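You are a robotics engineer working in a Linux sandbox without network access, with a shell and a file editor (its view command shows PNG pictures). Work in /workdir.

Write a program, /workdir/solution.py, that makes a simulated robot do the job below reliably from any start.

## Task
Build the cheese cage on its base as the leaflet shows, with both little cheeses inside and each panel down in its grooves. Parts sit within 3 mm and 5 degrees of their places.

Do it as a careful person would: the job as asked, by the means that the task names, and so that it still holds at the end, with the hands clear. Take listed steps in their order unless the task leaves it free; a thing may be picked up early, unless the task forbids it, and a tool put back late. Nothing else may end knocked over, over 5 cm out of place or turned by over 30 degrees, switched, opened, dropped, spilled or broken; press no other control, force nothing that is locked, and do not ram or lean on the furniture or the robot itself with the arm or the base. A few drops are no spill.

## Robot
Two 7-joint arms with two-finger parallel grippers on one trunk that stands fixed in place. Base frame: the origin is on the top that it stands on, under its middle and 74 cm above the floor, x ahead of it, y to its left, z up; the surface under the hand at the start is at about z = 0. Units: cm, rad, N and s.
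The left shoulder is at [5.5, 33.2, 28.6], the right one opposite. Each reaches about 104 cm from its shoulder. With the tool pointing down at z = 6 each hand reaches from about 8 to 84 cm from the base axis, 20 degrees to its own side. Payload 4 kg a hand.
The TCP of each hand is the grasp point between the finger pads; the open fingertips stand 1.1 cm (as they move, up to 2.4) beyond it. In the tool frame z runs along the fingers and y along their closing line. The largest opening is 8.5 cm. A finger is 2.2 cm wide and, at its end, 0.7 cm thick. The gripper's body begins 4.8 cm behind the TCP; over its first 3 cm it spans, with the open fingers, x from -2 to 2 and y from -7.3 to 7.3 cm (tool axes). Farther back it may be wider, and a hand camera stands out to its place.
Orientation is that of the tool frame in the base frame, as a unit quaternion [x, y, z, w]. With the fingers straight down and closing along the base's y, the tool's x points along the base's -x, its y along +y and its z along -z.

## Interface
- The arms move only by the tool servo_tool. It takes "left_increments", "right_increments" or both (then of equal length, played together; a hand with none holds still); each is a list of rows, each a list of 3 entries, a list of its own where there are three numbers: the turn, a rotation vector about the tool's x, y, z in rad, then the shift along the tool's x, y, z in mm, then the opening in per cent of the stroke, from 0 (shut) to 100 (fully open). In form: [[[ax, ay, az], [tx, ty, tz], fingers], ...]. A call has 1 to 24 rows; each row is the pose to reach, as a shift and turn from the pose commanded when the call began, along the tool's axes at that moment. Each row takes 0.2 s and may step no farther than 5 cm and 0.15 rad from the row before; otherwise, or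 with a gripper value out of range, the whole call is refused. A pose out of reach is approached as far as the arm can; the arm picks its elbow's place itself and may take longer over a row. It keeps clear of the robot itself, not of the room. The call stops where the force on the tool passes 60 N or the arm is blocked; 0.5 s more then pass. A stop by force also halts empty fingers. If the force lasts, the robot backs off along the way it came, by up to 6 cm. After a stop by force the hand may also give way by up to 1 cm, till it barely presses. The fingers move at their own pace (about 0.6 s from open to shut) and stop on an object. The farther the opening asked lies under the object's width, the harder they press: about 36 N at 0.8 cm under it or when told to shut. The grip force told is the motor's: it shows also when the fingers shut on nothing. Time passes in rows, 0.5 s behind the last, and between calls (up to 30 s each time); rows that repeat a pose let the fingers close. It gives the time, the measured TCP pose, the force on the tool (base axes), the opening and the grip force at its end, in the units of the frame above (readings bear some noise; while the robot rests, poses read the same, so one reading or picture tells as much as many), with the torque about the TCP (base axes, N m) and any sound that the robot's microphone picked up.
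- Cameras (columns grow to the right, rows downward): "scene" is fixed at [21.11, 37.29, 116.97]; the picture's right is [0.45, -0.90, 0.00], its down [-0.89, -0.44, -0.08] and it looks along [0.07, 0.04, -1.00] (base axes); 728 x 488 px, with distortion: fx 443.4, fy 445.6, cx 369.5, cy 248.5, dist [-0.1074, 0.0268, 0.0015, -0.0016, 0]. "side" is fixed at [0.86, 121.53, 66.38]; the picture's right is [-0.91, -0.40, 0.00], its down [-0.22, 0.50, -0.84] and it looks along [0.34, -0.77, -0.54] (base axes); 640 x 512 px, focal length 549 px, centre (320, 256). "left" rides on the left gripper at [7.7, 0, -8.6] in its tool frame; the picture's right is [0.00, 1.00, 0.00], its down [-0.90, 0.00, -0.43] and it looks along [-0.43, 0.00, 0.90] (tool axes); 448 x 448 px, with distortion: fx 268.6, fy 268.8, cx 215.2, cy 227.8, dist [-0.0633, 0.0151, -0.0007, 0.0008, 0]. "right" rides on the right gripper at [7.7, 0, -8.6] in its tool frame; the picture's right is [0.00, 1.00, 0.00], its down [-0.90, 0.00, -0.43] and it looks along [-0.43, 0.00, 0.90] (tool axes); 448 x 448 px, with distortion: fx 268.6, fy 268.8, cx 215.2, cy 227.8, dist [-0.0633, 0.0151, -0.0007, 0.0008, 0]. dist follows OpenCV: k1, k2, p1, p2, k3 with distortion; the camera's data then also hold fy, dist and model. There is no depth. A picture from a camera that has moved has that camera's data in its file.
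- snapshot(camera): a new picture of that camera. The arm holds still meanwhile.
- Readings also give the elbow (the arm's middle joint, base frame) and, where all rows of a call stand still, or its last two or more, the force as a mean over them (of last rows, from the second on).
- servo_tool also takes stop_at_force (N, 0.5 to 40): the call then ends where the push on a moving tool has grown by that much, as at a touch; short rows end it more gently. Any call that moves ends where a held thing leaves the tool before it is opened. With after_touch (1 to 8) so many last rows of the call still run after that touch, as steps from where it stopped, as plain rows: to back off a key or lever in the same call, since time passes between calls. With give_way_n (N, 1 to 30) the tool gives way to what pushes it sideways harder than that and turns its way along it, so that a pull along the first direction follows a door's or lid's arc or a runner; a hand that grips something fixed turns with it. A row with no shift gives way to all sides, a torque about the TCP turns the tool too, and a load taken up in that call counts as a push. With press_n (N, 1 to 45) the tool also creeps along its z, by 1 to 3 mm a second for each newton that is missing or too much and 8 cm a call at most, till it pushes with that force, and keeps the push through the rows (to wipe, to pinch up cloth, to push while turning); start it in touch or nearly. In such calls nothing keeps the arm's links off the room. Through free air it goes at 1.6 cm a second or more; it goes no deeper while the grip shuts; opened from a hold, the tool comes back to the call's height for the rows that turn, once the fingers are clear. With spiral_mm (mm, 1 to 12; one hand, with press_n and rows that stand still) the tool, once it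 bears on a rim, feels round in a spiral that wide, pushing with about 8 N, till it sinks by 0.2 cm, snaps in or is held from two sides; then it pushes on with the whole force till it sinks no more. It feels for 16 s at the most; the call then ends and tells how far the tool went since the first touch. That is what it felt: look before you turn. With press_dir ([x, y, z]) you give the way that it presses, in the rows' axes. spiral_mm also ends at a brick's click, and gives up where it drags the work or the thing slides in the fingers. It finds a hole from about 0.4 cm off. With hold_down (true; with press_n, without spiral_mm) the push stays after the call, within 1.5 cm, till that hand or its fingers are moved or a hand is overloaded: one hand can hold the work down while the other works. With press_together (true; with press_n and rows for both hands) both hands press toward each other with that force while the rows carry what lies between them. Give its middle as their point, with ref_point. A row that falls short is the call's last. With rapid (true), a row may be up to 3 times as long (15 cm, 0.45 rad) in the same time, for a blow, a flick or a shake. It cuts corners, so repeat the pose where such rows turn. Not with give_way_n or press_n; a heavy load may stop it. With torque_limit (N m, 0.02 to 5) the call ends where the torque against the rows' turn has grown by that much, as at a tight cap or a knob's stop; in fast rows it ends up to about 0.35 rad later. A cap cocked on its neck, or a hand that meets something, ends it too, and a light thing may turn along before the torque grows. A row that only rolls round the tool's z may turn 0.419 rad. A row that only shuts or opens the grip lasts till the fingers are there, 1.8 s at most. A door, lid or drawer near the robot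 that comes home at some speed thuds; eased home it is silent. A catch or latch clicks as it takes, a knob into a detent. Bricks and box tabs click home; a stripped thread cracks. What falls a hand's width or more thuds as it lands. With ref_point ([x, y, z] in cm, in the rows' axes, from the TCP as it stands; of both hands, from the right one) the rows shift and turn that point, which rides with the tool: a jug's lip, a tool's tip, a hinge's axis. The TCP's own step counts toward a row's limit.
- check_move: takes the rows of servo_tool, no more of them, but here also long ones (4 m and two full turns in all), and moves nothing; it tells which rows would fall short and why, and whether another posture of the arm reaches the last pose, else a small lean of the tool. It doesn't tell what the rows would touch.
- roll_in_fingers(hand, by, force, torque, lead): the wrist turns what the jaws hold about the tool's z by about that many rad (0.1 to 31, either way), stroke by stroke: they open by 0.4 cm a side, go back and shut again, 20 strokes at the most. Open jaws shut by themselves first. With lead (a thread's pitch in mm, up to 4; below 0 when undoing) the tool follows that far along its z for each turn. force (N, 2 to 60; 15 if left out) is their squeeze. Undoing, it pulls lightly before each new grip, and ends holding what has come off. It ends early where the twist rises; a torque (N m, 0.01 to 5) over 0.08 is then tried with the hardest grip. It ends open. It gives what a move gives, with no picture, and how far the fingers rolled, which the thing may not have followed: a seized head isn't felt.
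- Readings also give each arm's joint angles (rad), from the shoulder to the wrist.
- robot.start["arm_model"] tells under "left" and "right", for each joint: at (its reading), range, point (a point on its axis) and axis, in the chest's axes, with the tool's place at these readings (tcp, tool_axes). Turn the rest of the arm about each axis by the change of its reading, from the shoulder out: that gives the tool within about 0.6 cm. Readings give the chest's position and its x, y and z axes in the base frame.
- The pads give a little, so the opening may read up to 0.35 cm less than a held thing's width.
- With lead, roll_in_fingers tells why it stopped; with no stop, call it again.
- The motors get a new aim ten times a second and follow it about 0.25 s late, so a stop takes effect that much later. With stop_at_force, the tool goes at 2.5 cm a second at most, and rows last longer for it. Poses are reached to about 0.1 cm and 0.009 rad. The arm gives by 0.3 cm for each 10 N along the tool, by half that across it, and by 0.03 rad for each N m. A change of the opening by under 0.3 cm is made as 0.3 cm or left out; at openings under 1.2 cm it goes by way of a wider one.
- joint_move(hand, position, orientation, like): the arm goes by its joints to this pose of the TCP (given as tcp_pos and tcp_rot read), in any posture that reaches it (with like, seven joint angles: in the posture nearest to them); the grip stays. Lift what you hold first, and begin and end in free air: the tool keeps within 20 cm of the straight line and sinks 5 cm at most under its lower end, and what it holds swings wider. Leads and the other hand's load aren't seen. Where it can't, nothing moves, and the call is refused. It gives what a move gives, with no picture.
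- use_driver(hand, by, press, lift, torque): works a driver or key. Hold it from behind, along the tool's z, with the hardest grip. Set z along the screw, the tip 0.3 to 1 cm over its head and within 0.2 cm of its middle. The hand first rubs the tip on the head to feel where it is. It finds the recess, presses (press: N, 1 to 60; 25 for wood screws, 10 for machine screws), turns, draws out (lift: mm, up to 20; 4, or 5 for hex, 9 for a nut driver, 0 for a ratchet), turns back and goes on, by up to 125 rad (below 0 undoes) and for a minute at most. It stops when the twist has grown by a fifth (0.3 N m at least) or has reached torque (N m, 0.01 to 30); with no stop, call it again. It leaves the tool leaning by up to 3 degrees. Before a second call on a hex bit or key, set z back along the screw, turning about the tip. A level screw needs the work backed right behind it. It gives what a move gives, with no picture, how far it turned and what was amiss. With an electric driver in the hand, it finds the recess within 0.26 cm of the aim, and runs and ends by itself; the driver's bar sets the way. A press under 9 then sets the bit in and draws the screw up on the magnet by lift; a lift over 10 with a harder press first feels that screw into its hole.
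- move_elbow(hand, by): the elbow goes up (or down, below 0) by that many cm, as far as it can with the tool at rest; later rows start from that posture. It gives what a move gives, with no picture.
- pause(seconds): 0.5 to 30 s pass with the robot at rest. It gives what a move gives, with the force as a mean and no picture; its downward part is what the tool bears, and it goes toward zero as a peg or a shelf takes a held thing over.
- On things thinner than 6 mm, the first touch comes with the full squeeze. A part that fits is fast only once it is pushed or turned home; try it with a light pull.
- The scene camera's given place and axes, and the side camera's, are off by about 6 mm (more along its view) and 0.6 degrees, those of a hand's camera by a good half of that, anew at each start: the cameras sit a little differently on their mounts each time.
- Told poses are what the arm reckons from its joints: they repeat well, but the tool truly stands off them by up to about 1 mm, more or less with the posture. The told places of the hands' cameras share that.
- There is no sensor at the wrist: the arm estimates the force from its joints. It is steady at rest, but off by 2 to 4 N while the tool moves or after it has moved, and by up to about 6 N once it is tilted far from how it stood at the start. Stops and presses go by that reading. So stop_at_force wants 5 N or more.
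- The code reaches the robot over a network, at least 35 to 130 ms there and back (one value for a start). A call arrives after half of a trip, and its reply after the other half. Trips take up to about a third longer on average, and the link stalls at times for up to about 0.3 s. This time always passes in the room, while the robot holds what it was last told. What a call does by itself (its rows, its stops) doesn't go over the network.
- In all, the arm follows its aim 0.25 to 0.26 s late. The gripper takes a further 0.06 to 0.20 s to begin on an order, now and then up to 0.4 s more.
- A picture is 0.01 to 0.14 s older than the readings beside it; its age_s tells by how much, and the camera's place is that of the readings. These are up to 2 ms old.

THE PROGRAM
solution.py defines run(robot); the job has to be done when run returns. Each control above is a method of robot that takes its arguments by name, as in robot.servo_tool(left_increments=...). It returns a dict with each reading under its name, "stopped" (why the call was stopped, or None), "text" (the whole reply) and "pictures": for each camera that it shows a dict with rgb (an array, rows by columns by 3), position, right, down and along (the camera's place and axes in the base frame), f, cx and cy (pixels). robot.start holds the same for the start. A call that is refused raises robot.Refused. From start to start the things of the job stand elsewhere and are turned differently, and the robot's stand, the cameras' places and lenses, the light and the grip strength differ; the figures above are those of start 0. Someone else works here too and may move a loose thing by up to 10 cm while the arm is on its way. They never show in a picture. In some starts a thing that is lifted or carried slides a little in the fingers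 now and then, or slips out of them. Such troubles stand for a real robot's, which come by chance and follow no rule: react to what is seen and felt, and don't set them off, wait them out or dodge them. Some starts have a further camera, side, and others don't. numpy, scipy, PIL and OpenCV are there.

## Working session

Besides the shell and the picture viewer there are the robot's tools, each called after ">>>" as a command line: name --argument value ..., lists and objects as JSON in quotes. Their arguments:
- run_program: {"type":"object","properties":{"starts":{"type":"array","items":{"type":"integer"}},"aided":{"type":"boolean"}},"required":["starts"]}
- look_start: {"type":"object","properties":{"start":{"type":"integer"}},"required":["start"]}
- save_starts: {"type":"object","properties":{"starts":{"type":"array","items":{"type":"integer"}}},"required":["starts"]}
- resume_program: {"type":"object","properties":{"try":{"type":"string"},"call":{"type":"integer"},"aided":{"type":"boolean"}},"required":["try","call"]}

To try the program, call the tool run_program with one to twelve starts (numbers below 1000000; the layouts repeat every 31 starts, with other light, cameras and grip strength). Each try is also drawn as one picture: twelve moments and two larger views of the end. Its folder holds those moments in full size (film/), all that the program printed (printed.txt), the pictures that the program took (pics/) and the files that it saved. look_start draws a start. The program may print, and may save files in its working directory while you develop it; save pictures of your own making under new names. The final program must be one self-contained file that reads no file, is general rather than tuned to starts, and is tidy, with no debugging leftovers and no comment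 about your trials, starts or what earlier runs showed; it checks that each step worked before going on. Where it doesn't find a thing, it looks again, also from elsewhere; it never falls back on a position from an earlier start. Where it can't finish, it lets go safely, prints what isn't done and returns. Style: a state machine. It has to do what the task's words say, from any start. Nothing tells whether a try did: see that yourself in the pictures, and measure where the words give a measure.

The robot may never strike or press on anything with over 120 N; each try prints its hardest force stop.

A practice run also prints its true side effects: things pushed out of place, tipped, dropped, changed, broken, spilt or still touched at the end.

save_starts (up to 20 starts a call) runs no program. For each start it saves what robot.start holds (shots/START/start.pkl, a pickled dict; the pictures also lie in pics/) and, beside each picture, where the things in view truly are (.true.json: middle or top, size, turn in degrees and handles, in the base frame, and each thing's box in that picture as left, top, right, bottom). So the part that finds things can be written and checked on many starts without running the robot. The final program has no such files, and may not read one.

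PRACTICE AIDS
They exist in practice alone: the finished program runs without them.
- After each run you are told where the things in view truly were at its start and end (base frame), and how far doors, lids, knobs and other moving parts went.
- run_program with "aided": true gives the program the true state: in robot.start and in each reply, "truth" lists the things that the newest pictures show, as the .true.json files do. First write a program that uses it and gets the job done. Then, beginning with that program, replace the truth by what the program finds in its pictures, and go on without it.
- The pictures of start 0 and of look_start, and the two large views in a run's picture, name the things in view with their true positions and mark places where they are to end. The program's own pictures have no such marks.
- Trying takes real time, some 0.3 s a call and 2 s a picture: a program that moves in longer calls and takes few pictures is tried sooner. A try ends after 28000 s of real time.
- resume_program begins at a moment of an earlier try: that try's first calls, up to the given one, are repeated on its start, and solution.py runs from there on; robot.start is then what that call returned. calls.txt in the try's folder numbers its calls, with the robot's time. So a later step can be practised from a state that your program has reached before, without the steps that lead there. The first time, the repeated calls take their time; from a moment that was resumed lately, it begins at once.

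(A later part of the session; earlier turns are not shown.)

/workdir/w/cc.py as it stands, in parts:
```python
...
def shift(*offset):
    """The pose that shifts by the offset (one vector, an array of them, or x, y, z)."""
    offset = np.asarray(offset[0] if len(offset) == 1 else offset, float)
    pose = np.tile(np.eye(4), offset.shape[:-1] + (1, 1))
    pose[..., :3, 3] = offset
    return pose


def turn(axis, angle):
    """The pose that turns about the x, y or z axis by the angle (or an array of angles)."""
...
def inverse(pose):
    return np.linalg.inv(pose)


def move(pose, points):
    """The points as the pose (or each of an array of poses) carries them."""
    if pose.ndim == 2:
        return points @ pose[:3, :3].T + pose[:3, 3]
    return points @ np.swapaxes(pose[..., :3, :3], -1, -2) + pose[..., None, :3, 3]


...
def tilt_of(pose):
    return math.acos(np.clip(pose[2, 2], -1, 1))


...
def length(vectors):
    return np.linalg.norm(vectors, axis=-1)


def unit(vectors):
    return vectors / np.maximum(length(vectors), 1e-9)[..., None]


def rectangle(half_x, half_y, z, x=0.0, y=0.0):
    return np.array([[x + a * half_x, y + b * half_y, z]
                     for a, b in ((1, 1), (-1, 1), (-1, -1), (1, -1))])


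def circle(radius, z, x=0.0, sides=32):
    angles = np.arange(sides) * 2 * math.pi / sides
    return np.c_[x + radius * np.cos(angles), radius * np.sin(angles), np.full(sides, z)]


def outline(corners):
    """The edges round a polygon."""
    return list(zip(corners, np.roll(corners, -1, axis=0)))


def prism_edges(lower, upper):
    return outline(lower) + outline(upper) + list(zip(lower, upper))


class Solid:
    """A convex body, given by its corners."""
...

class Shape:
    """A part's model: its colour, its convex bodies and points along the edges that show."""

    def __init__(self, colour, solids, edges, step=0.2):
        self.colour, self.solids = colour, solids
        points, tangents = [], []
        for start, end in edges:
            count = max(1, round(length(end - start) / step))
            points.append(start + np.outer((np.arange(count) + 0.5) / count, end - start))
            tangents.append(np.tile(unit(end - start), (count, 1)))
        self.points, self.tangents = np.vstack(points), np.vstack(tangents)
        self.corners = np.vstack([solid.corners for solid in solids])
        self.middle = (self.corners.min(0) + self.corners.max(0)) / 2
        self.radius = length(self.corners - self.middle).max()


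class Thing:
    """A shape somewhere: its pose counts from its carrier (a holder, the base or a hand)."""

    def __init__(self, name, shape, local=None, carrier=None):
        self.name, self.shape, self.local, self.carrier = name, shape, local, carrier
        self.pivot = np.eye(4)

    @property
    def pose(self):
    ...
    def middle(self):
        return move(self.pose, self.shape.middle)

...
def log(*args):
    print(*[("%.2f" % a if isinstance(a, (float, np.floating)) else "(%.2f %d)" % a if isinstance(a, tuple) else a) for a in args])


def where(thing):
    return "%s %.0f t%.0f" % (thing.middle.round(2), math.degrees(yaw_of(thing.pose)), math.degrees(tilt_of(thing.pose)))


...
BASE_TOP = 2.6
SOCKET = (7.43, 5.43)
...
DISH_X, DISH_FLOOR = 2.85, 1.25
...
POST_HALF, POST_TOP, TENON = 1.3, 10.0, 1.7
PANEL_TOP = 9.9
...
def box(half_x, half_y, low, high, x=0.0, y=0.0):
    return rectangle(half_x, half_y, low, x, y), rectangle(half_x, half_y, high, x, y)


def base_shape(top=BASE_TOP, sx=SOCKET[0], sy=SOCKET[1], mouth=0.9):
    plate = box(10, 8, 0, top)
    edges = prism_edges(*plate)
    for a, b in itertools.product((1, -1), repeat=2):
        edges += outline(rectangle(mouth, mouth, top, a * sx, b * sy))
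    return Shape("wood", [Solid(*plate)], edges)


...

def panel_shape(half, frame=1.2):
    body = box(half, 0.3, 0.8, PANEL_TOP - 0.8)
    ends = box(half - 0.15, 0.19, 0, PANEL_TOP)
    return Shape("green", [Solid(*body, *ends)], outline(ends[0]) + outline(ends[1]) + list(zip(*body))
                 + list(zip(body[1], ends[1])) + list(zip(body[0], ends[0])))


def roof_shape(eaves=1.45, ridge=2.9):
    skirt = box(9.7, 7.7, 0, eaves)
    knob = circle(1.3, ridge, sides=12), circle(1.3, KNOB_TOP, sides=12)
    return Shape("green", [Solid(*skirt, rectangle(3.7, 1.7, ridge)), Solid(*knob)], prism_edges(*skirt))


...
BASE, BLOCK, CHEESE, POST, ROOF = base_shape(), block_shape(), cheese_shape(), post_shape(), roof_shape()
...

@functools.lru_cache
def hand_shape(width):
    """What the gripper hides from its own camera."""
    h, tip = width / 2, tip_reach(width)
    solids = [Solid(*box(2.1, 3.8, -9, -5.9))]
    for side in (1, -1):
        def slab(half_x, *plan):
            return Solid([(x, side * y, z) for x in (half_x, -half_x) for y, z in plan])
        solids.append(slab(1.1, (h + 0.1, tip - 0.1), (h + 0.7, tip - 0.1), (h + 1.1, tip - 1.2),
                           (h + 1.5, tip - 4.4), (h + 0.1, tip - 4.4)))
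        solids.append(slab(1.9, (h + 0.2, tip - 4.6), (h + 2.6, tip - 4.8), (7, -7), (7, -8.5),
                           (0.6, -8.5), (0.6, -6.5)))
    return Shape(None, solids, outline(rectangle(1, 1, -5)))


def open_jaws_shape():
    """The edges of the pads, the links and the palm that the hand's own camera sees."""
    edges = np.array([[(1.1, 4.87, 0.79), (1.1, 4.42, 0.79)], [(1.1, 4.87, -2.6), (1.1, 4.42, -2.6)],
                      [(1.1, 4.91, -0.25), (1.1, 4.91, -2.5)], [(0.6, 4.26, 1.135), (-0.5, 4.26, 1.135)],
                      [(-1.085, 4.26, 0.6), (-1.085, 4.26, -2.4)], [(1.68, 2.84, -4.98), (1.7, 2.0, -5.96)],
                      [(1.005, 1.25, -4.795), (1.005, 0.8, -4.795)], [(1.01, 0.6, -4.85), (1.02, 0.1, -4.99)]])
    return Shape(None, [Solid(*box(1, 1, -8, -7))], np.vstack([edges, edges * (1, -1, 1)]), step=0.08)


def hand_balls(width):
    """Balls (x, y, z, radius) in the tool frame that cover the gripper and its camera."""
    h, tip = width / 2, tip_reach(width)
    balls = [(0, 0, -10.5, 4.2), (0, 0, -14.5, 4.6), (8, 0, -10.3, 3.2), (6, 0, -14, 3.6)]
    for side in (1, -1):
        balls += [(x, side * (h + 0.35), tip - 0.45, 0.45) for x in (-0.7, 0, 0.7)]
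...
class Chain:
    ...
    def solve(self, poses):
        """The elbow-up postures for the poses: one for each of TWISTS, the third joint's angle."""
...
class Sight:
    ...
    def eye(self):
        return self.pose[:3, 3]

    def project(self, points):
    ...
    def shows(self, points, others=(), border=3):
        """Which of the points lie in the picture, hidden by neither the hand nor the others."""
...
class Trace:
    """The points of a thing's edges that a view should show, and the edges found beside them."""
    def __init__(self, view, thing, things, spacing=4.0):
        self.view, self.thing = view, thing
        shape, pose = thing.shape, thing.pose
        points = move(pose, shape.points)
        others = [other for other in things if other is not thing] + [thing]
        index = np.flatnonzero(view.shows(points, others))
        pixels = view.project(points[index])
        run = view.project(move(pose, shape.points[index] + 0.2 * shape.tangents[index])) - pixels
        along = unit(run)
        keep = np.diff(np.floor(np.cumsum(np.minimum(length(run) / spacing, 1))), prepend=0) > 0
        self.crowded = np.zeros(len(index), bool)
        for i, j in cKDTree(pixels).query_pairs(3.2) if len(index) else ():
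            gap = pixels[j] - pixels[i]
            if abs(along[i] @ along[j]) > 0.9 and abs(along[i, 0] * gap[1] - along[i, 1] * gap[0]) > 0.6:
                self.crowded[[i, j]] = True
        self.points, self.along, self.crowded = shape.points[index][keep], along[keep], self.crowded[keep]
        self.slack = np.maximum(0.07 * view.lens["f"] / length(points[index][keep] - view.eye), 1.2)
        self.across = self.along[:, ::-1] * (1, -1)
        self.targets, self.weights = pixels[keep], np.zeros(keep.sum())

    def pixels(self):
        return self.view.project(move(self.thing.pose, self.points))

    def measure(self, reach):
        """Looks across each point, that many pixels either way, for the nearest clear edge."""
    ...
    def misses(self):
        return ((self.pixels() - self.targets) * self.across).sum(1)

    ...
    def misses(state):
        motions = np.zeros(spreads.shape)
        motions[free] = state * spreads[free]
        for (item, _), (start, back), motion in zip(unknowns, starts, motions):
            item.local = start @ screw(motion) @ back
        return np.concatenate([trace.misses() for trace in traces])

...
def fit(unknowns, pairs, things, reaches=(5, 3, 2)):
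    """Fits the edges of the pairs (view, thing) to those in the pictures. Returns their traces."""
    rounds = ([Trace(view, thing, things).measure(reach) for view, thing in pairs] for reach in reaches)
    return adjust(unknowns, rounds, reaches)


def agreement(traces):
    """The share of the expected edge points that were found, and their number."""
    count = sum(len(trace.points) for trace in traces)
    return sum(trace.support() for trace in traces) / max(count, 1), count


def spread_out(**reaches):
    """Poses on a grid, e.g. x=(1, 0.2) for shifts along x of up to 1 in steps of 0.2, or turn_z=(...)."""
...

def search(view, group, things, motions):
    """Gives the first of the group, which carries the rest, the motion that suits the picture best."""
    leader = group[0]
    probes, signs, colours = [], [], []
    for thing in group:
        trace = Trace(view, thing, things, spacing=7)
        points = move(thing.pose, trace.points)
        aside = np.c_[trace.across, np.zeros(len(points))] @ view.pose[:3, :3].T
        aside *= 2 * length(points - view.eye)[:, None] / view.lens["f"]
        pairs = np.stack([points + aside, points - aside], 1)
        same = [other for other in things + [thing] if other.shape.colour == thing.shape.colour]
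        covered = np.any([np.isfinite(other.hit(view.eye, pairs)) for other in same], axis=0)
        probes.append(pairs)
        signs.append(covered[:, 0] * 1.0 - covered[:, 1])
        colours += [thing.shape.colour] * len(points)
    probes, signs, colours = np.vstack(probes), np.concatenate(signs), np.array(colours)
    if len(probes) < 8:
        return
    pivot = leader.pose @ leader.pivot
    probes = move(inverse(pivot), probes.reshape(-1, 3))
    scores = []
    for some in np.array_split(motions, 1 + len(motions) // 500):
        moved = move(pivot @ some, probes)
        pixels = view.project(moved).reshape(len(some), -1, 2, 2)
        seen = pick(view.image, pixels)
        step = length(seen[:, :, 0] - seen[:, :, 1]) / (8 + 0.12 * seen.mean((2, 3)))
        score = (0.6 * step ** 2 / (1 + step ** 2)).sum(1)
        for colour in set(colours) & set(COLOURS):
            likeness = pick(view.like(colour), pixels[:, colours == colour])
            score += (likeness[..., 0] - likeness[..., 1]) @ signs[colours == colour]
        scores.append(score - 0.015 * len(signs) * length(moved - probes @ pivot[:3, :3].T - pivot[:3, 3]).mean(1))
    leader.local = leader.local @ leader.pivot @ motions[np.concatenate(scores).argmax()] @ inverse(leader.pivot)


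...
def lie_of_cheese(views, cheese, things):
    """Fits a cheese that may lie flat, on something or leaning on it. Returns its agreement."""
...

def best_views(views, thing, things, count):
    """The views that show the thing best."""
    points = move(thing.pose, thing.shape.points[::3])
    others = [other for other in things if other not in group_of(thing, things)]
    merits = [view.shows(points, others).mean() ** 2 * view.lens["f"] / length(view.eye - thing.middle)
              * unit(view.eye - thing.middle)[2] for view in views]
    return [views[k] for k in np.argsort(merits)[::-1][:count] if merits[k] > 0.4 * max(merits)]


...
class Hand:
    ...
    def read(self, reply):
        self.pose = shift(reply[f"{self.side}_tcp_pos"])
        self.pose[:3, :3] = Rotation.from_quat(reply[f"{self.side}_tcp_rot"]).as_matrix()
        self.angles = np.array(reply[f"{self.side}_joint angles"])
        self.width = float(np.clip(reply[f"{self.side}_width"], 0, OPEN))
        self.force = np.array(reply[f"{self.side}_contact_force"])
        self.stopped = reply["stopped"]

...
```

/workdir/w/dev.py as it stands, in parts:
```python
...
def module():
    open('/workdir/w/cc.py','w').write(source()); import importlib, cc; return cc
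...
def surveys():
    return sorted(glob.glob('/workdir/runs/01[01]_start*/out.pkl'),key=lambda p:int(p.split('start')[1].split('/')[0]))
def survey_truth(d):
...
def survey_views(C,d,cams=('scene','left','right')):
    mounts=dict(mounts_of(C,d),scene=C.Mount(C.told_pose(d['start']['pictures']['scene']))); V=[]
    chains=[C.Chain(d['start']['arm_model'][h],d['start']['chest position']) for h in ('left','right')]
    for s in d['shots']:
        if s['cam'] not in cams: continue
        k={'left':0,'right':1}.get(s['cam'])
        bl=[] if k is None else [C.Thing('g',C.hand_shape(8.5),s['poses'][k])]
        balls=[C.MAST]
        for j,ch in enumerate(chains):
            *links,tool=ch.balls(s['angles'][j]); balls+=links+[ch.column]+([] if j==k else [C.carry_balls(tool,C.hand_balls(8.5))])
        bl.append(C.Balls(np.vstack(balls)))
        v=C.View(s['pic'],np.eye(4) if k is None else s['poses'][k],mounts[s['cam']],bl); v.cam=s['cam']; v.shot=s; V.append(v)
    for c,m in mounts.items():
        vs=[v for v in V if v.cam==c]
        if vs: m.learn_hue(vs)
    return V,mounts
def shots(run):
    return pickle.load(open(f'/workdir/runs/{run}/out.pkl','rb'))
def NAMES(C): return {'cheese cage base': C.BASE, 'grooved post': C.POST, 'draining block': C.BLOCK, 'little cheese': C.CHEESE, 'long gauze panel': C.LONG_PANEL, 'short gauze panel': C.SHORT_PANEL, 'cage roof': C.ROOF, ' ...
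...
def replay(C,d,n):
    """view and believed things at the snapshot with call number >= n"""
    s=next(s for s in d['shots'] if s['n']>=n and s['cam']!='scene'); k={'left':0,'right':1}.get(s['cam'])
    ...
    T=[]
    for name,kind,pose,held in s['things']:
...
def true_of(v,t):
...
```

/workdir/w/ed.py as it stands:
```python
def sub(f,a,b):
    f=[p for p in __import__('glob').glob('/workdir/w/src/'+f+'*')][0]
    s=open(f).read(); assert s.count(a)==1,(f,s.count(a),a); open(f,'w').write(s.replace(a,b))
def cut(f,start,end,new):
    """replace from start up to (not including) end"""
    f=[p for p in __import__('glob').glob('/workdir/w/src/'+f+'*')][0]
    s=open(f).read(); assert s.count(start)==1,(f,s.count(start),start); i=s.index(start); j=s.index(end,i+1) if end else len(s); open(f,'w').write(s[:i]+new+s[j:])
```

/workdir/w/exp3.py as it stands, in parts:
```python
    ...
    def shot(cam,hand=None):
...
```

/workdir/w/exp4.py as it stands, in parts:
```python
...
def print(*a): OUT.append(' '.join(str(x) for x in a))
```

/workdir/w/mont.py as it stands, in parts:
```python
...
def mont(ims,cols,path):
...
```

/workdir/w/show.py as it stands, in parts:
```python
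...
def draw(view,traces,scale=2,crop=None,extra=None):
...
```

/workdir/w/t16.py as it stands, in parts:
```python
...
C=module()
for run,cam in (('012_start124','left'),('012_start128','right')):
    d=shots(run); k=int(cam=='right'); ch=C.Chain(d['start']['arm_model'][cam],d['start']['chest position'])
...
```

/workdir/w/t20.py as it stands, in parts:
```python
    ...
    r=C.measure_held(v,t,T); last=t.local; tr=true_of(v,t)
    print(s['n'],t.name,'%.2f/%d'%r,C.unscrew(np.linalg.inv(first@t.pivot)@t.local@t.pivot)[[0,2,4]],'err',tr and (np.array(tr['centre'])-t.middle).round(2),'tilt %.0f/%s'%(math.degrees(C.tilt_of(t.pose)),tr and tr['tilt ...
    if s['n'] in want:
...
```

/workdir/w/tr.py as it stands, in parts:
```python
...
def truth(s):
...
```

View /workdir/w/a.png

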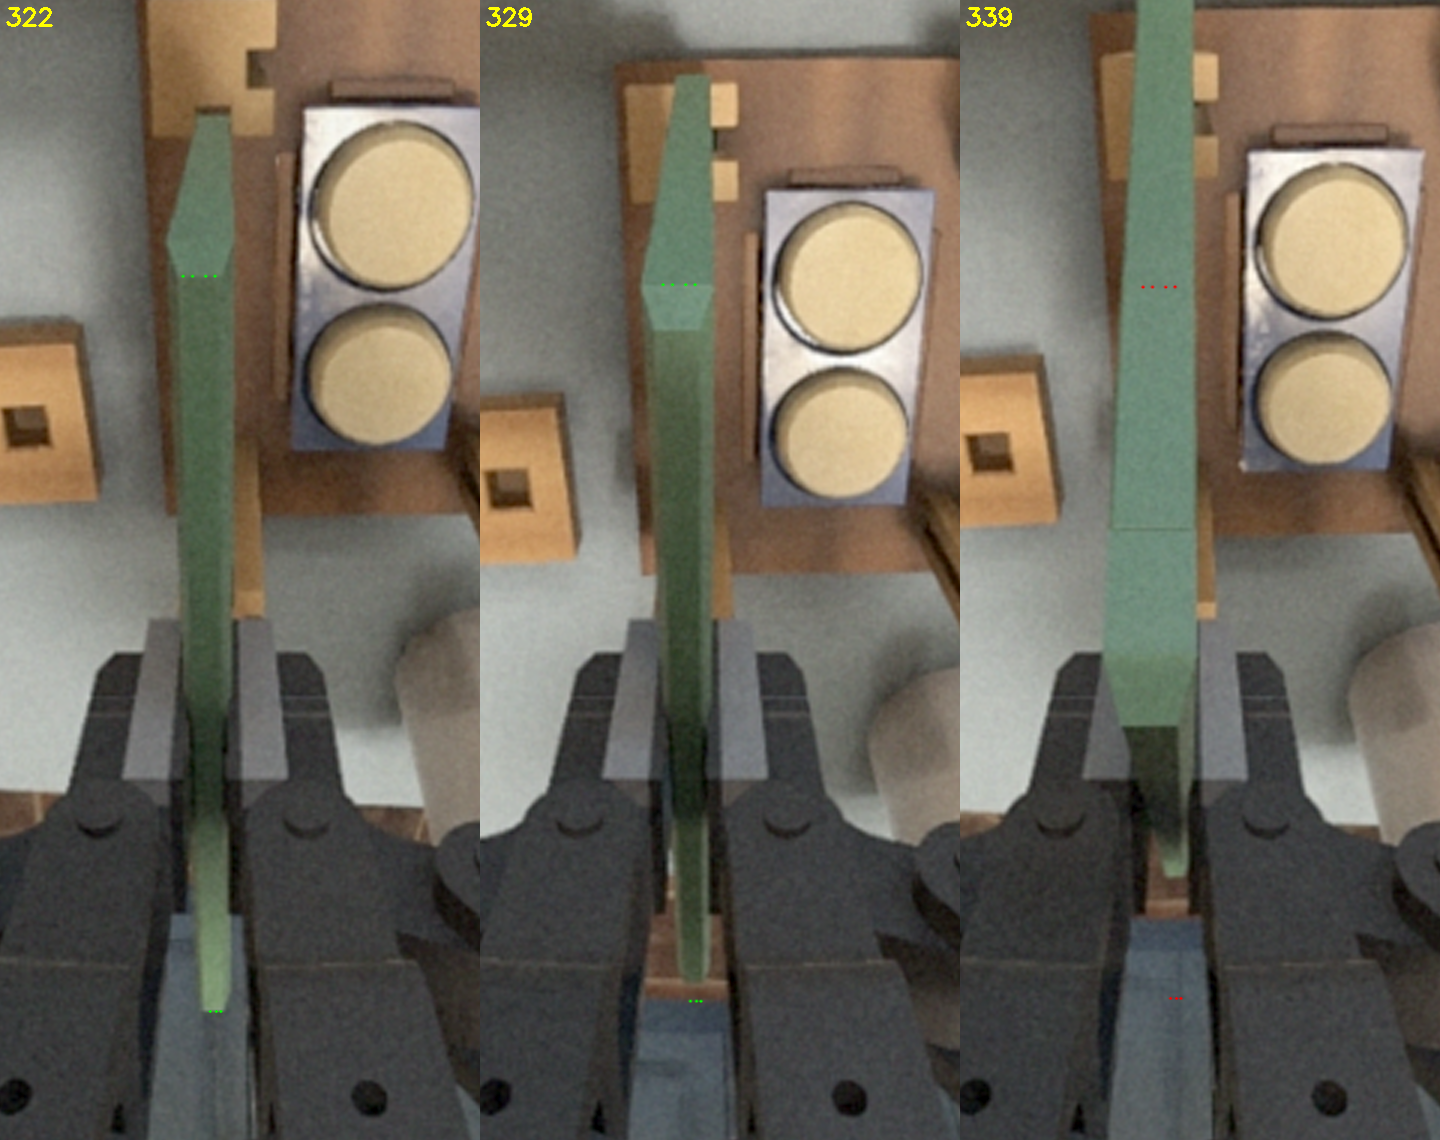

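```bash
cd /workdir/w; python3 - <<'E'
from ed import *
cut('20','def panel_shape','def roof_shape','''def panel_shape(half):
    """The panel is a little thinner and shorter towards its top and bottom."""
    body = box(half, 0.3, 0.8, PANEL_TOP - 0.8)
    ends = box(half - 0.15, 0.19, 0, PANEL_TOP)
    edges = outline(ends[0]) + outline(ends[1]) + outline(body[0])[1::2] + outline(body[1])[1::2]
    for lower, upper in ((ends[0], body[0]), body, (body[1], ends[1])):
        edges += zip(lower, upper)
    return Shape("green", [Solid(*body, *ends)], edges)


''')
cut('50','@functools.lru_cache\ndef crosswise','def best_views','''@functools.lru_cache
def crosswise(shape, axis):
    """The shape with the edges that run along the axis, more or less, counted several times over."""
    repeats = np.where(np.abs(shape.tangents @ axis) > 0.7, 6 if shape.colour == "green" else 2, 1)
    points, tangents = np.repeat(shape.points, repeats, 0), 0.05 * np.repeat(shape.tangents, repeats, 0)
    return Shape(shape.colour, shape.solids, zip(points - tangents, points + tangents))


def measure_held(view, part, things):
    """Refits a part in the fingers, where it may have slid along the pads or turned between them.

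    It is taken to have stayed as it was, unless the picture suits another pose clearly better.
    """
    shape, start, options = part.shape, part.local, []
    play = [(part, (0.1, 0.01, 0.1, 0.002, 0.015, 0.03 if shape is ROOF else 0.002))]
    part.shape = crosswise(shape, tuple(part.pivot[:3, 1].round(2)))
    for handicap, reach in ((0, 0), (0.08, 0.5), (0.12, 1.5)):
        part.local = start
        if reach:
            search(view, [part], things, spread_out(x=(reach, reach / 8), z=(reach, reach / 8), turn_y=(reach / 4, 0.02)))
        share, _ = agreement(fit(play, [(view, part)], things, (4, 3, 2)))
        options.append((share + suitability(view, [part], things, np.eye(4)[None])[0] - 2 * handicap, share, part.local))
    log("  options", *[(o[0], 100 * o[1]) for o in options])
    _, share, part.local = max(options, key=lambda option: option[0])
    part.shape = shape
    return share


''')
sub('40','''def search(view, group, things, motions):
    """Gives the first of the group, which carries the rest, the motion that suits the picture best."""
''','''def suitability(view, group, things, motions):
    """How well the picture's contrasts and colours suit the group after each motion of its first."""
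''')
sub('40','''    if len(probes) < 8:
        return
''','''    if len(probes) < 8:
        return np.zeros(len(motions))
''')
cut('40','        scores.append(score - 0.015',None,'''        travel = length(moved - probes @ pivot[:3, :3].T - pivot[:3, 3]).mean(1)
        scores.append(score / len(signs) - 0.015 * travel)
    return np.concatenate(scores)


def search(view, group, things, motions):
    """Gives the first of the group, which carries the rest, the motion that suits the picture best."""
    scores, leader = suitability(view, group, things, motions), group[0]
    if scores.any():
        leader.local = leader.local @ leader.pivot @ motions[scores.argmax()] @ inverse(leader.pivot)
''')
s=open('t20.py').read().replace("'%.2f/%d'%r","'%.2f'%r"); open('t20.py','w').write(s)
E
python3 t20.py 012_start124 322,329,339 | paste - -
```

```text
  options (0.88 50) (1.41 93) (1.33 92)	57 draining block 0.94 [-0.06  0.51  0.05] err [ 0.02 -0.01  0.16] tilt 3/3
  options (1.58 70) (1.71 85) (1.65 86)	86 cheese 0.86 [-0.1   0.4  -0.06] err [0.2  0.19 0.29] tilt 4/4
  options (1.32 74) (1.22 81) (1.27 93)	117 cheese 0.74 [0.04 0.06 0.  ] err [-0.06 -0.02 -0.05] tilt 0/0
  options (1.20 69) (1.28 92) (1.21 93)	122 cheese 0.92 [ 0.63 -0.3  -0.13] err [-0.04  0.06 -0.62] tilt 5/5
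  options (1.43 91) (1.29 92) (1.22 93)	127 cheese 0.92 [ 0.7  -0.42 -0.14] err [-0.02  0.04 -0.75] tilt 9/7
  options (1.47 85) (1.44 96) (1.36 96)	153 post 0.86 [0.06 0.03 0.01] err [-0.07 -0.05 -0.2 ] tilt 1/1
  options (1.13 70) (1.42 94) (1.34 95)	179 post 0.95 [0.02 0.2  0.02] err [-0.01 -0.09  0.24] tilt 1/0
  options (1.67 96) (1.52 96) (1.43 96)	244 post 0.97 [0.09 0.01 0.01] err [-0.09  0.04  0.1 ] tilt 1/0
  options (0.67 42) (1.26 79) (1.47 99)	268 post 0.99 [0.08 0.5  0.1 ] err [-0.11  0.66  0.4 ] tilt 5/0
  options (1.68 99) (1.52 99) (1.17 81)	274 post 1.00 [0.09 0.5  0.09] err [-0.12  0.66  0.21] tilt 14/8
  options (1.71 99) (1.53 96) (1.47 95)	283 post 0.99 [0.08 0.5  0.09] err [-0.05  0.64  0.35] tilt 7/1
  options (1.71 99) (1.55 99) (1.48 99)	291 post 0.99 [0.09 0.49 0.09] err [-0.1   0.59  0.35] tilt 6/1
  options (1.55 76) (1.52 80) (1.30 77)	322 panel 0.77 [-0.03  0.11  0.01] err [ 0.01 -0.04  0.05] tilt 1/0
  options (1.38 73) (1.65 91) (1.57 92)	329 panel 0.92 [-0.17  0.05  0.12] err [-0.07 -0.04  0.02] tilt 15/13
  options (0.52 30) (0.56 37) (1.36 81)	339 panel 0.82 [-0.47 -0.25  0.51] err [-0.19 -0.04 -0.07] tilt 31/31
  options (0.78 43) (0.63 45) (1.25 75)	349 panel 0.76 [0.86 0.77 0.78] err [-1.36 -0.01  1.6 ] tilt 37/42
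  options (1.33 62) (0.97 50) (0.76 45)	359 panel 0.63 [0.84 0.79 0.78] err [-1.07 -0.    1.88] tilt 27/32
```

```bash
cd /workdir/w; cat > t21.py <<'E'
from dev import *
C=module()
ims=[]
d=shots('012_start124'); d2=shots('012_start128')
for dd,n,crop in ((d,50,(60,60,380,380)),(d,79,(60,110,380,430)),(d,146,(110,150,330,370)),(d2,106,(60,60,380,380))):
    v,T=replay(C,dd,n); t=min(T,key=lambda t:C.length(t.middle+(0,0,2)-v.tool[:3,3]))
    C.fit([(t,C.ON_TABLE)],[(v,t)],T,(8,5,3,2)); tr=C.Trace(v,t,T,spacing=9)
    k=660/(crop[2]-crop[0]); im=cv2.resize(v.lens['rgb'],None,fx=k,fy=k,interpolation=cv2.INTER_CUBIC); im=(255*(im/255.)**0.7).astype(np.uint8)
    for p in tr.pixels(): q=(p+.5)*k-.5; cv2.circle(im,(int(q[0]*16),int(q[1]*16)),16,(255,0,0),-1,cv2.LINE_AA,4)
    ims.append(im[int(crop[1]*k):int(crop[3]*k),int(crop[0]*k):int(crop[2]*k)])
mont(ims,2,'a.png')
E
python3 t21.py; grep -h -A0 '"size"' -r ../shots/0/pics/000_scene.true.json | head -c 0; python3 -c "
from tr import *
for t in truth(0): print(t['name'],t['size'],t['centre'])"
```

```text
cheese cage base [20.0, 16.0, 3.1] [27.1, 42.6, 1.6]
grooved post [2.6, 2.6, 11.7] [18.4, 73.5, 6.6]
grooved post [2.6, 2.6, 11.7] [19.1, 67.6, 6.6]
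grooved post [2.6, 2.6, 11.7] [19.7, 61.6, 6.6]
grooved post [2.6, 2.6, 11.7] [20.3, 55.6, 6.6]
draining block [11.8, 5.9, 1.8] [33.0, 74.7, 0.9]
little cheese [4.8, 4.8, 2.1] [44.1, 19.7, 1.1]
little cheese [4.8, 4.8, 2.1] [16.6, 2.1, 1.5]
long gauze panel [13.4, 0.6, 9.9] [25.1, 13.0, 5.6]
long gauze panel [13.4, 0.6, 9.9] [26.3, 17.3, 5.6]
short gauze panel [9.4, 0.6, 9.9] [27.4, 21.5, 5.6]
short gauze panel [9.4, 0.6, 9.9] [28.6, 25.7, 5.6]
cage roof [19.4, 15.4, 5.3] [53.9, 68.3, 2.7]
post holder [23.0, 7.0, 2.4] [19.4, 64.6, 1.2]
panel holder [16.0, 17.0, 2.2] [26.9, 19.4, 1.1]
oak stave [3.4, 0.9, 9.4] [31.3, -19.3, 5.2]
```

View /workdir/w/a.png

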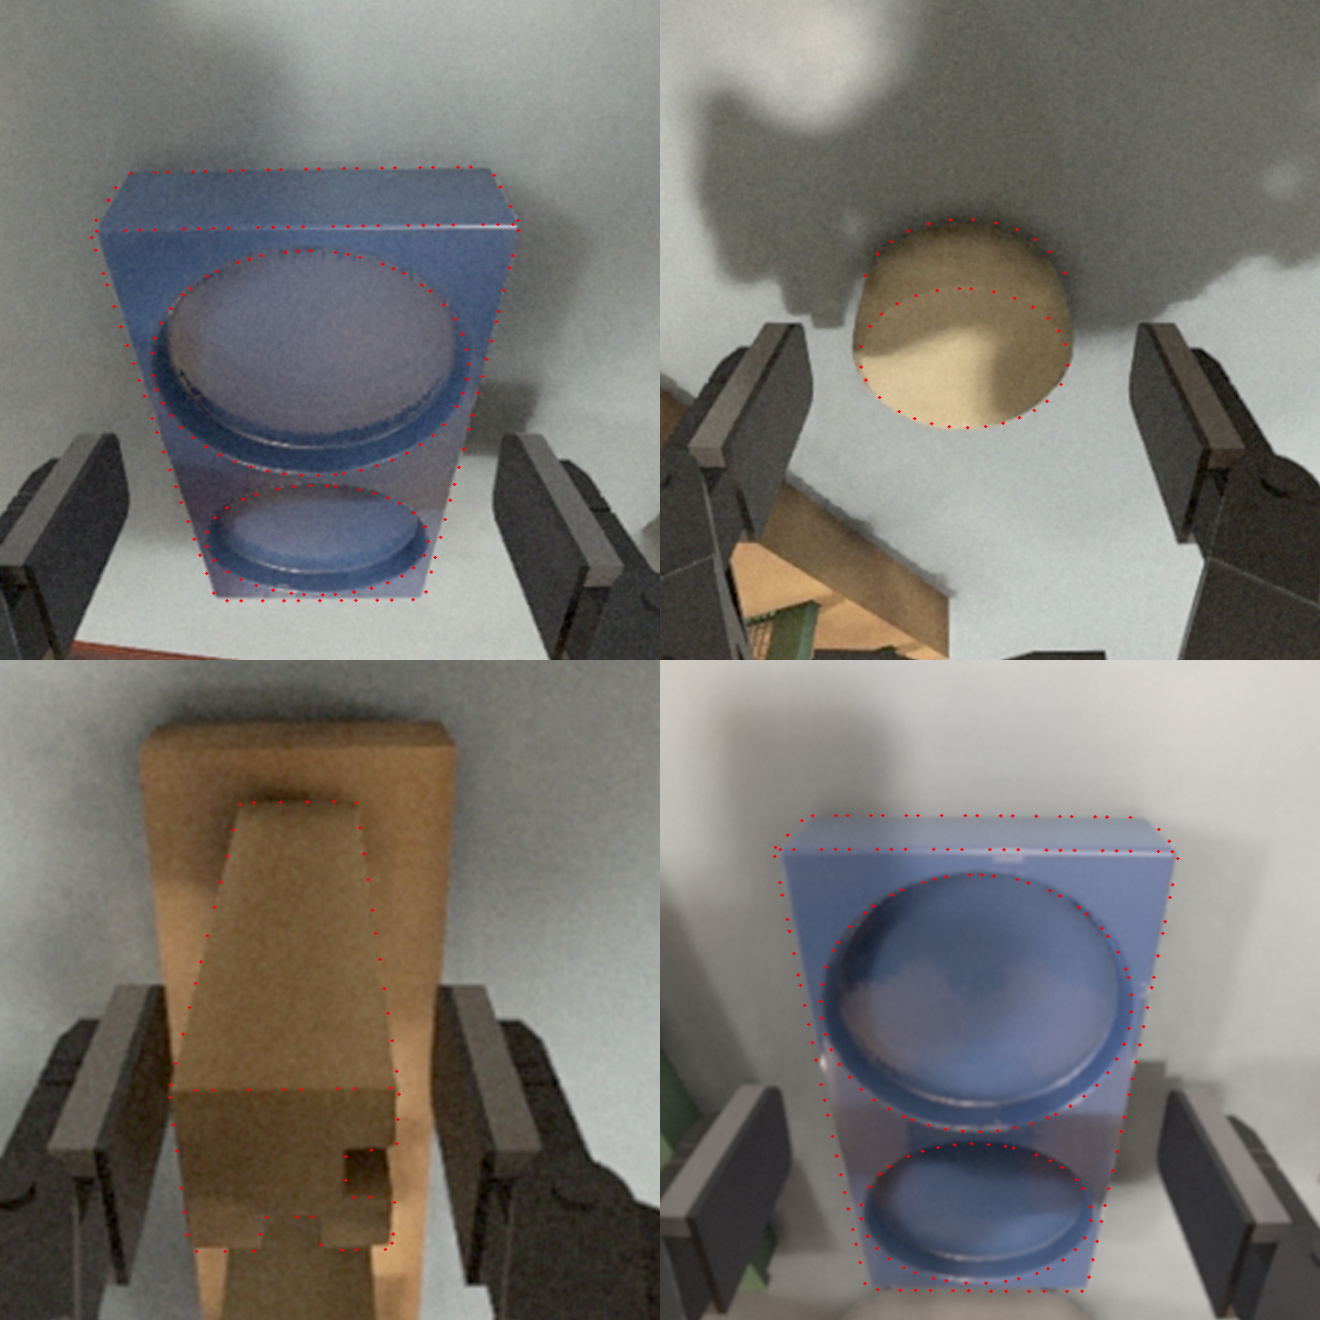

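```bash
cd /workdir/w; python3 - <<'E'
from ed import *
cut('10','class Shape:','class Thing:','''def along_edges(edges, step):
    """Points along the edges, about a step apart, and the edges' directions there."""
    points, tangents = [], []
    for start, end in edges:
        count = max(1, round(length(end - start) / step))
        points.append(start + np.outer((np.arange(count) + 0.5) / count, end - start))
        tangents.append(np.tile(unit(end - start), (count, 1)))
    return np.vstack(points), np.vstack(tangents)


class Shape:
    """A part's model: its colour, its convex bodies and points along the edges that show."""

    def __init__(self, colour, solids, edges, step=0.2):
        self.colour, self.solids = colour, solids
        self.points, self.tangents = along_edges(edges, step)
        self.corners = np.vstack([solid.corners for solid in solids])
        self.middle = (self.corners.min(0) + self.corners.max(0)) / 2
        self.radius = length(self.corners - self.middle).max()

    def edges_from(self, eye):
        return self.points, self.tangents


class Smooth(Shape):
    """A convex shape without sharp edges: all that shows is its outline."""

    def edges_from(self, eye):
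        rays, ahead = self.corners - eye, unit(self.middle - eye)
        flat = rays @ np.linalg.svd(ahead[None])[2][1:].T / (rays @ ahead)[:, None]
        return along_edges(outline(self.corners[ConvexHull(flat).vertices]), 0.2)


''')
cut('20','def base_shape','def panel_shape','''def base_shape(hx=10, hy=8, top=BASE_TOP, sx=SOCKET[0], sy=SOCKET[1], mouth=0.9, low=0.0):
    plate = box(hx, hy, low, top)
    edges = prism_edges(*plate)
    for a, b in itertools.product((1, -1), repeat=2):
        edges += outline(rectangle(mouth, mouth, top, a * sx, b * sy))
    return Shape("wood", [Solid(*plate)], edges)


def block_shape(hx=5.86, hy=2.87, top=1.77, low=0.03, dish=2.66, dx=DISH_X):
    body = box(hx, hy, low, top)
    dishes = outline(circle(dish, top, dx)) + outline(circle(dish, top, -dx))
    return Shape("blue", [Solid(*body)], prism_edges(*body) + dishes)


def cheese_shape(radius=2.38, top=2.1, rounding=0.45, low=0.0):
    rings = [circle(radius - rounding * (1 - math.cos(angle)), level + sign * rounding * (math.sin(angle) - 1))
             for level, sign in ((low, -1), (top, 1)) for angle in (0, 0.52, 1.05, 1.57)]
    return Smooth("cream", [Solid(*rings)], outline(rings[0]) + outline(rings[-1]))


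def post_shape(h=1.28, top=9.98, groove=0.38, floor=0.7, low=0.0):
    """The grooves face +x and +y."""
    plan = [(-h, -h), (h, -h), (h, -groove), (floor, -groove), (floor, groove), (h, groove), (h, h),
            (groove, h), (groove, floor), (-groove, floor), (-groove, h), (-h, h)]
    lower, upper = (np.c_[plan, np.full(len(plan), z)] for z in (low, top))
    body = box(h, h, low, top)
    sides = [(a, b) for a, b in zip(lower, upper) if np.abs(a[:2]).max() == h]
    return Shape("wood", [Solid(*body), Solid(*box(0.8, 0.8, -TENON, 0))],
                 outline(body[0]) + outline(upper) + sides)


''')
sub('20','''def panel_shape(half):''','''def panel_shape(half, thick=0.3, taper=0.8, cut=0.15, thin=0.19, top=PANEL_TOP):''')
sub('20','''    body = box(half, 0.3, 0.8, PANEL_TOP - 0.8)
    ends = box(half - 0.15, 0.19, 0, PANEL_TOP)''','''    body = box(half, thick, taper, top - taper)
    ends = box(half - cut, thin, 0, top)''')
sub('20','''def roof_shape(eaves=1.45, ridge=2.9):
    skirt = box(9.7, 7.7, 0, eaves)''','''def roof_shape(hx=9.7, hy=7.7, eaves=1.45, low=0.0, ridge=2.9):
    skirt = box(hx, hy, low, eaves)''')
cut('40','        shape, pose = thing.shape, thing.pose\n','        along = unit(run)','''        pose = thing.pose
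        own, tangents = thing.shape.edges_from(move(inverse(pose), view.eye))
        points = move(pose, own)
        others = [other for other in things if other is not thing] + [thing]
        index = np.flatnonzero(view.shows(points, others))
        pixels = view.project(points[index])
        run = view.project(move(pose, own[index] + 0.2 * tangents[index])) - pixels
''')
sub('40','shape.points[index][keep], along','own[index][keep], along')
sub('50','''several times over."""
''','''several times over."""
    if shape is CHEESE:
        return shape
''')
E
cat > dims.py <<'E'
"""fit visible dimensions of a shape over recorded near pictures: python3 dims.py KIND run..."""
from dev import *
import inspect as I
C=module()
B={'base':(C.BASE,C.base_shape,{}),'block':(C.BLOCK,C.block_shape,{}),'cheese':(C.CHEESE,C.cheese_shape,{}),'post':(C.POST,C.post_shape,{}),'long':(C.LONG_PANEL,C.panel_shape,dict(half=6.7)),'short':(C.SHORT_PANEL,C.panel_shape,dict(half=4.7)),
   'roof':(C.ROOF,C.roof_shape,{}),'ph':(C.POST_HOLDER,C.holder_shape,dict(half_x=11.5,half_y=3.5,top=2.4)),'nh':(C.PANEL_HOLDER,C.holder_shape,dict(half_x=8,half_y=8.5,top=2.2))}
D=[shots(os.path.basename(r)) for pat in sys.argv[2:] for r in sorted(glob.glob('/workdir/runs/'+pat))]
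for kind in sys.argv[1].split(','):
    S,make,P=B[kind]; P=dict({k:p.default for k,p in I.signature(make).parameters.items()},**P); names=list(P); x=np.array([P[k] for k in names],float); x0=x.copy()
    items=[]
    for d in D:
        for s in d['shots']:
            if s['cam']=='scene' or s['pic']['position'][2]>38: continue
            for j,(name,kd,pose,held) in enumerate(s['things']):
                if NAMES(C)[kd] is S and not held and C.tilt_of(pose)<0.02 and C.length(pose[:3,3]-s['pic']['position'])<(22 if kind in('block','cheese') else 36) and (kind not in ('cheese','block') or pose[2,3]<.3): items.append((d,s['n'],j))
    rng=np.random.default_rng(0); rng.shuffle(items); obs=[]
    for d,n,j in items[:150]:
        v,T=replay(C,d,n); t=T[j]; tr=true_of(v,t)
        if tr is None or tr['tilt']>1 or len(C.Trace(v,t,T).points)<40: continue
        if kind=='cheese': t.local=C.shift(*t.middle[:2],0)
        if C.agreement(C.fit([(t,C.ON_TABLE)],[(v,t)],T,(6,4,3)))[0]>.55: obs.append((v,t,T))
        if len(obs)>=60: break
    for it in range(4):
        S0=make(*x); H=np.eye(len(x))/0.15**2; g=(x-x0)/0.15**2; sh=[]
        for v,t,T in obs:
            t.shape=S0; tr=C.fit([(t,C.ON_TABLE)],[(v,t)],T,(3,2))[0]; sh.append(C.agreement([tr])[0]); m=tr.misses(); J=[]
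            eye=C.move(np.linalg.inv(t.pose),v.eye); own=tr.points
            for k in range(len(x)):
                if (it,k) not in B: B[it,k]=make(*(x+0.004*np.eye(len(x))[k]))
                S1=B[it,k]
                if kind=='cheese': i=C.cKDTree(S0.corners).query(own)[1]; tr.points=own+S1.corners[i]-S0.corners[i]
                else: tr.points=S1.points[C.cKDTree(S1.points).query(own)[1]]; tr.points=np.where((C.length(tr.points-own)<.02)[:,None],tr.points,own)
                J.append((tr.misses()-m)/0.004); tr.points=own
            L=t.local
            for e in (C.shift(.01,0,0),C.shift(0,.01,0),C.turn(C.Z,.01),C.shift(0,0,.01)):
                t.local=L@e; J.append((tr.misses()-m)/.01)
            t.local=L; J=np.array(J).T; w=tr.weights*np.where(tr.crowded,.15,1)/(1+(m/.8)**2)**2
            A=(J.T*w)@J+np.diag([0]*len(x)+[1,1,1,1/.05**2]); b=(J.T*w)@m; n=len(x); K=A[:n,n:]@np.linalg.inv(A[n:,n:])
            H+=A[:n,:n]-K@A[n:,:n]; g+=b[:n]-K@b[n:]
        x=x-np.linalg.solve(H,g); 
        for k in range(len(x)): B.pop((it,k),None)
        if it in (0,3): print(kind,len(obs),'share %.2f'%np.mean(sh),' '.join('%s=%.3f(%.3f)'%a for a in zip(names,x,np.sqrt(np.diag(np.linalg.inv(H))))))
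E
time python3 dims.py base,block,cheese,post,long,ph,nh '012*'
```

```text
base 42 share 0.92 hx=9.992(0.017) hy=7.992(0.013) top=2.580(0.038) sx=7.425(0.013) sy=5.423(0.010) mouth=0.897(0.003) low=-0.013(0.045)
base 42 share 0.94 hx=9.998(0.016) hy=8.001(0.013) top=2.543(0.037) sx=7.427(0.013) sy=5.417(0.010) mouth=0.894(0.003) low=-0.053(0.044)
block 5 share 0.88 hx=5.857(0.026) hy=2.873(0.013) top=1.760(0.055) low=0.008(0.064) dish=2.664(0.012) dx=2.853(0.013)
block 5 share 0.89 hx=5.849(0.026) hy=2.873(0.013) top=1.762(0.055) low=-0.001(0.064) dish=2.664(0.012) dx=2.853(0.013)
cheese 1 share 0.52 radius=2.369(0.032) top=2.112(0.135) rounding=0.435(0.111) low=-0.013(0.138)
cheese 1 share 0.53 radius=2.361(0.032) top=2.118(0.135) rounding=0.424(0.111) low=-0.019(0.138)
post 60 share 0.90 h=1.280(0.003) top=9.969(0.024) groove=0.377(0.002) floor=0.696(0.005) low=-0.014(0.044)
post 60 share 0.89 h=1.283(0.003) top=9.938(0.029) groove=0.377(0.002) floor=0.695(0.005) low=-0.038(0.051)
long 12 share 0.77 half=6.708(0.049) thick=0.307(0.012) taper=0.759(0.079) cut=0.152(0.020) thin=0.188(0.004) top=9.877(0.108)
long 12 share 0.76 half=6.716(0.049) thick=0.310(0.012) taper=0.688(0.063) cut=0.165(0.021) thin=0.183(0.004) top=9.880(0.108)
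ph 17 share 0.96 half_x=11.494(0.017) half_y=3.501(0.004) top=2.378(0.010)
ph 17 share 0.96 half_x=11.494(0.016) half_y=3.501(0.004) top=2.376(0.009)
nh 38 share 0.90 half_x=7.990(0.009) half_y=8.486(0.013) top=2.184(0.006)
nh 38 share 0.90 half_x=7.987(0.009) half_y=8.486(0.012) top=2.179(0.006)
real	0m23.336s
user	0m26.715s
sys	0m1.188s
```

```bash
cd /workdir/w; python3 t20.py 012_start124 | paste - - | head -13; cat > t22.py <<'E'
from dev import *
from show import draw
C=module(); ims=[]
for run,pairs in (('012_start124',((69,73),(98,101))),('012_start128',((126,130),(171,175),(224,228)))):
    d=shots(run)
    for a,b in pairs:
        v,T=replay(C,d,a); v2,_=replay(C,d,v.shot['n']+1)
        t=min([t for t in T if t.shape is C.CHEESE],key=lambda t:C.length(t.middle-v.eye)); tr=true_of(v,t)
        sh=C.lie_of_cheese([v,v2],t,T)
        print(v.shot['n'],v2.shot['n'],'%.2f'%sh,np.array(tr['centre'])-t.middle,'%.0f'%math.degrees(C.tilt_of(t.pose)),tr['tilt'])
        for w in (v,v2):
            c=w.project(t.middle).clip(55,393); ims.append(draw(w,[C.Trace(w,t,T).measure(2)],3,(c[0]-55,c[1]-55,c[0]+55,c[1]+55)))
mont(ims,4,'a.png')
E
python3 t22.py
```

```text
  options (1.03 57) (1.43 93) (1.35 93)	57 draining block 0.93 [0.01 0.37 0.05] err [-0.08 -0.01  0.05] tilt 3/3
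  options (1.99 81) (2.12 91) (2.08 93)	86 cheese 0.91 [ 0.01  0.41 -0.13] err [0.17 0.17 0.32] tilt 7/4
  options (2.03 92) (2.08 99) (1.97 96)	117 cheese 1.00 [-0.21  0.31  0.07] err [-0.08 -0.04  0.28] tilt 4/0
  options (2.08 90) (1.85 82) (1.84 90)	122 cheese 0.90 [-0.17  0.22  0.07] err [-0.1  -0.01  0.21] tilt 17/5
  options (2.12 92) (1.90 76) (1.79 76)	127 cheese 0.92 [-0.12  0.12  0.07] err [-0.03  0.03  0.12] tilt 21/7
  options (1.46 86) (1.41 96) (1.33 96)	153 post 0.87 [ 0.15 -0.08  0.  ] err [-0.15 -0.06 -0.3 ] tilt 0/1
  options (1.54 92) (1.38 91) (1.30 91)	179 post 0.93 [0.14 0.05 0.01] err [-0.02  0.    0.1 ] tilt 0/0
  options (1.65 94) (1.49 94) (1.42 95)	244 post 0.95 [ 0.15 -0.08  0.01] err [-0.09 -0.03  0.06] tilt 1/0
  options (0.70 43) (1.26 79) (1.20 79)	268 post 0.79 [ 0.09  0.04 -0.11] err [-0.03 -0.58  0.02] tilt 7/0
  options (1.39 81) (1.40 92) (1.43 99)	274 post 1.00 [ 0.11  0.22 -0.02] err [-0.08 -0.02  0.11] tilt 7/8
  options (1.71 99) (1.24 77) (1.47 99)	283 post 0.99 [ 0.11  0.22 -0.02] err [-0.01 -0.02  0.15] tilt 0/1
  options (1.71 99) (1.56 99) (1.48 99)	291 post 0.99 [ 0.12  0.21 -0.02] err [-0.06 -0.06  0.15] tilt 0/1
  options (1.55 76) (1.52 80) (1.30 77)	322 panel 0.77 [-0.03  0.11  0.01] err [ 0.01 -0.04  0.05] tilt 1/0
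69 73 0.88 [-0.05  0.01  0.15] 2 0
98 101 0.88 [0.1  0.05 0.1 ] 8 13
126 130 0.81 [-0.06 -0.09  0.02] 12 13
172 175 0.83 [-0.09 -0.05 -0.01] 14 13
225 228 0.83 [-0.1  -0.06  0.1 ] 2 13
```

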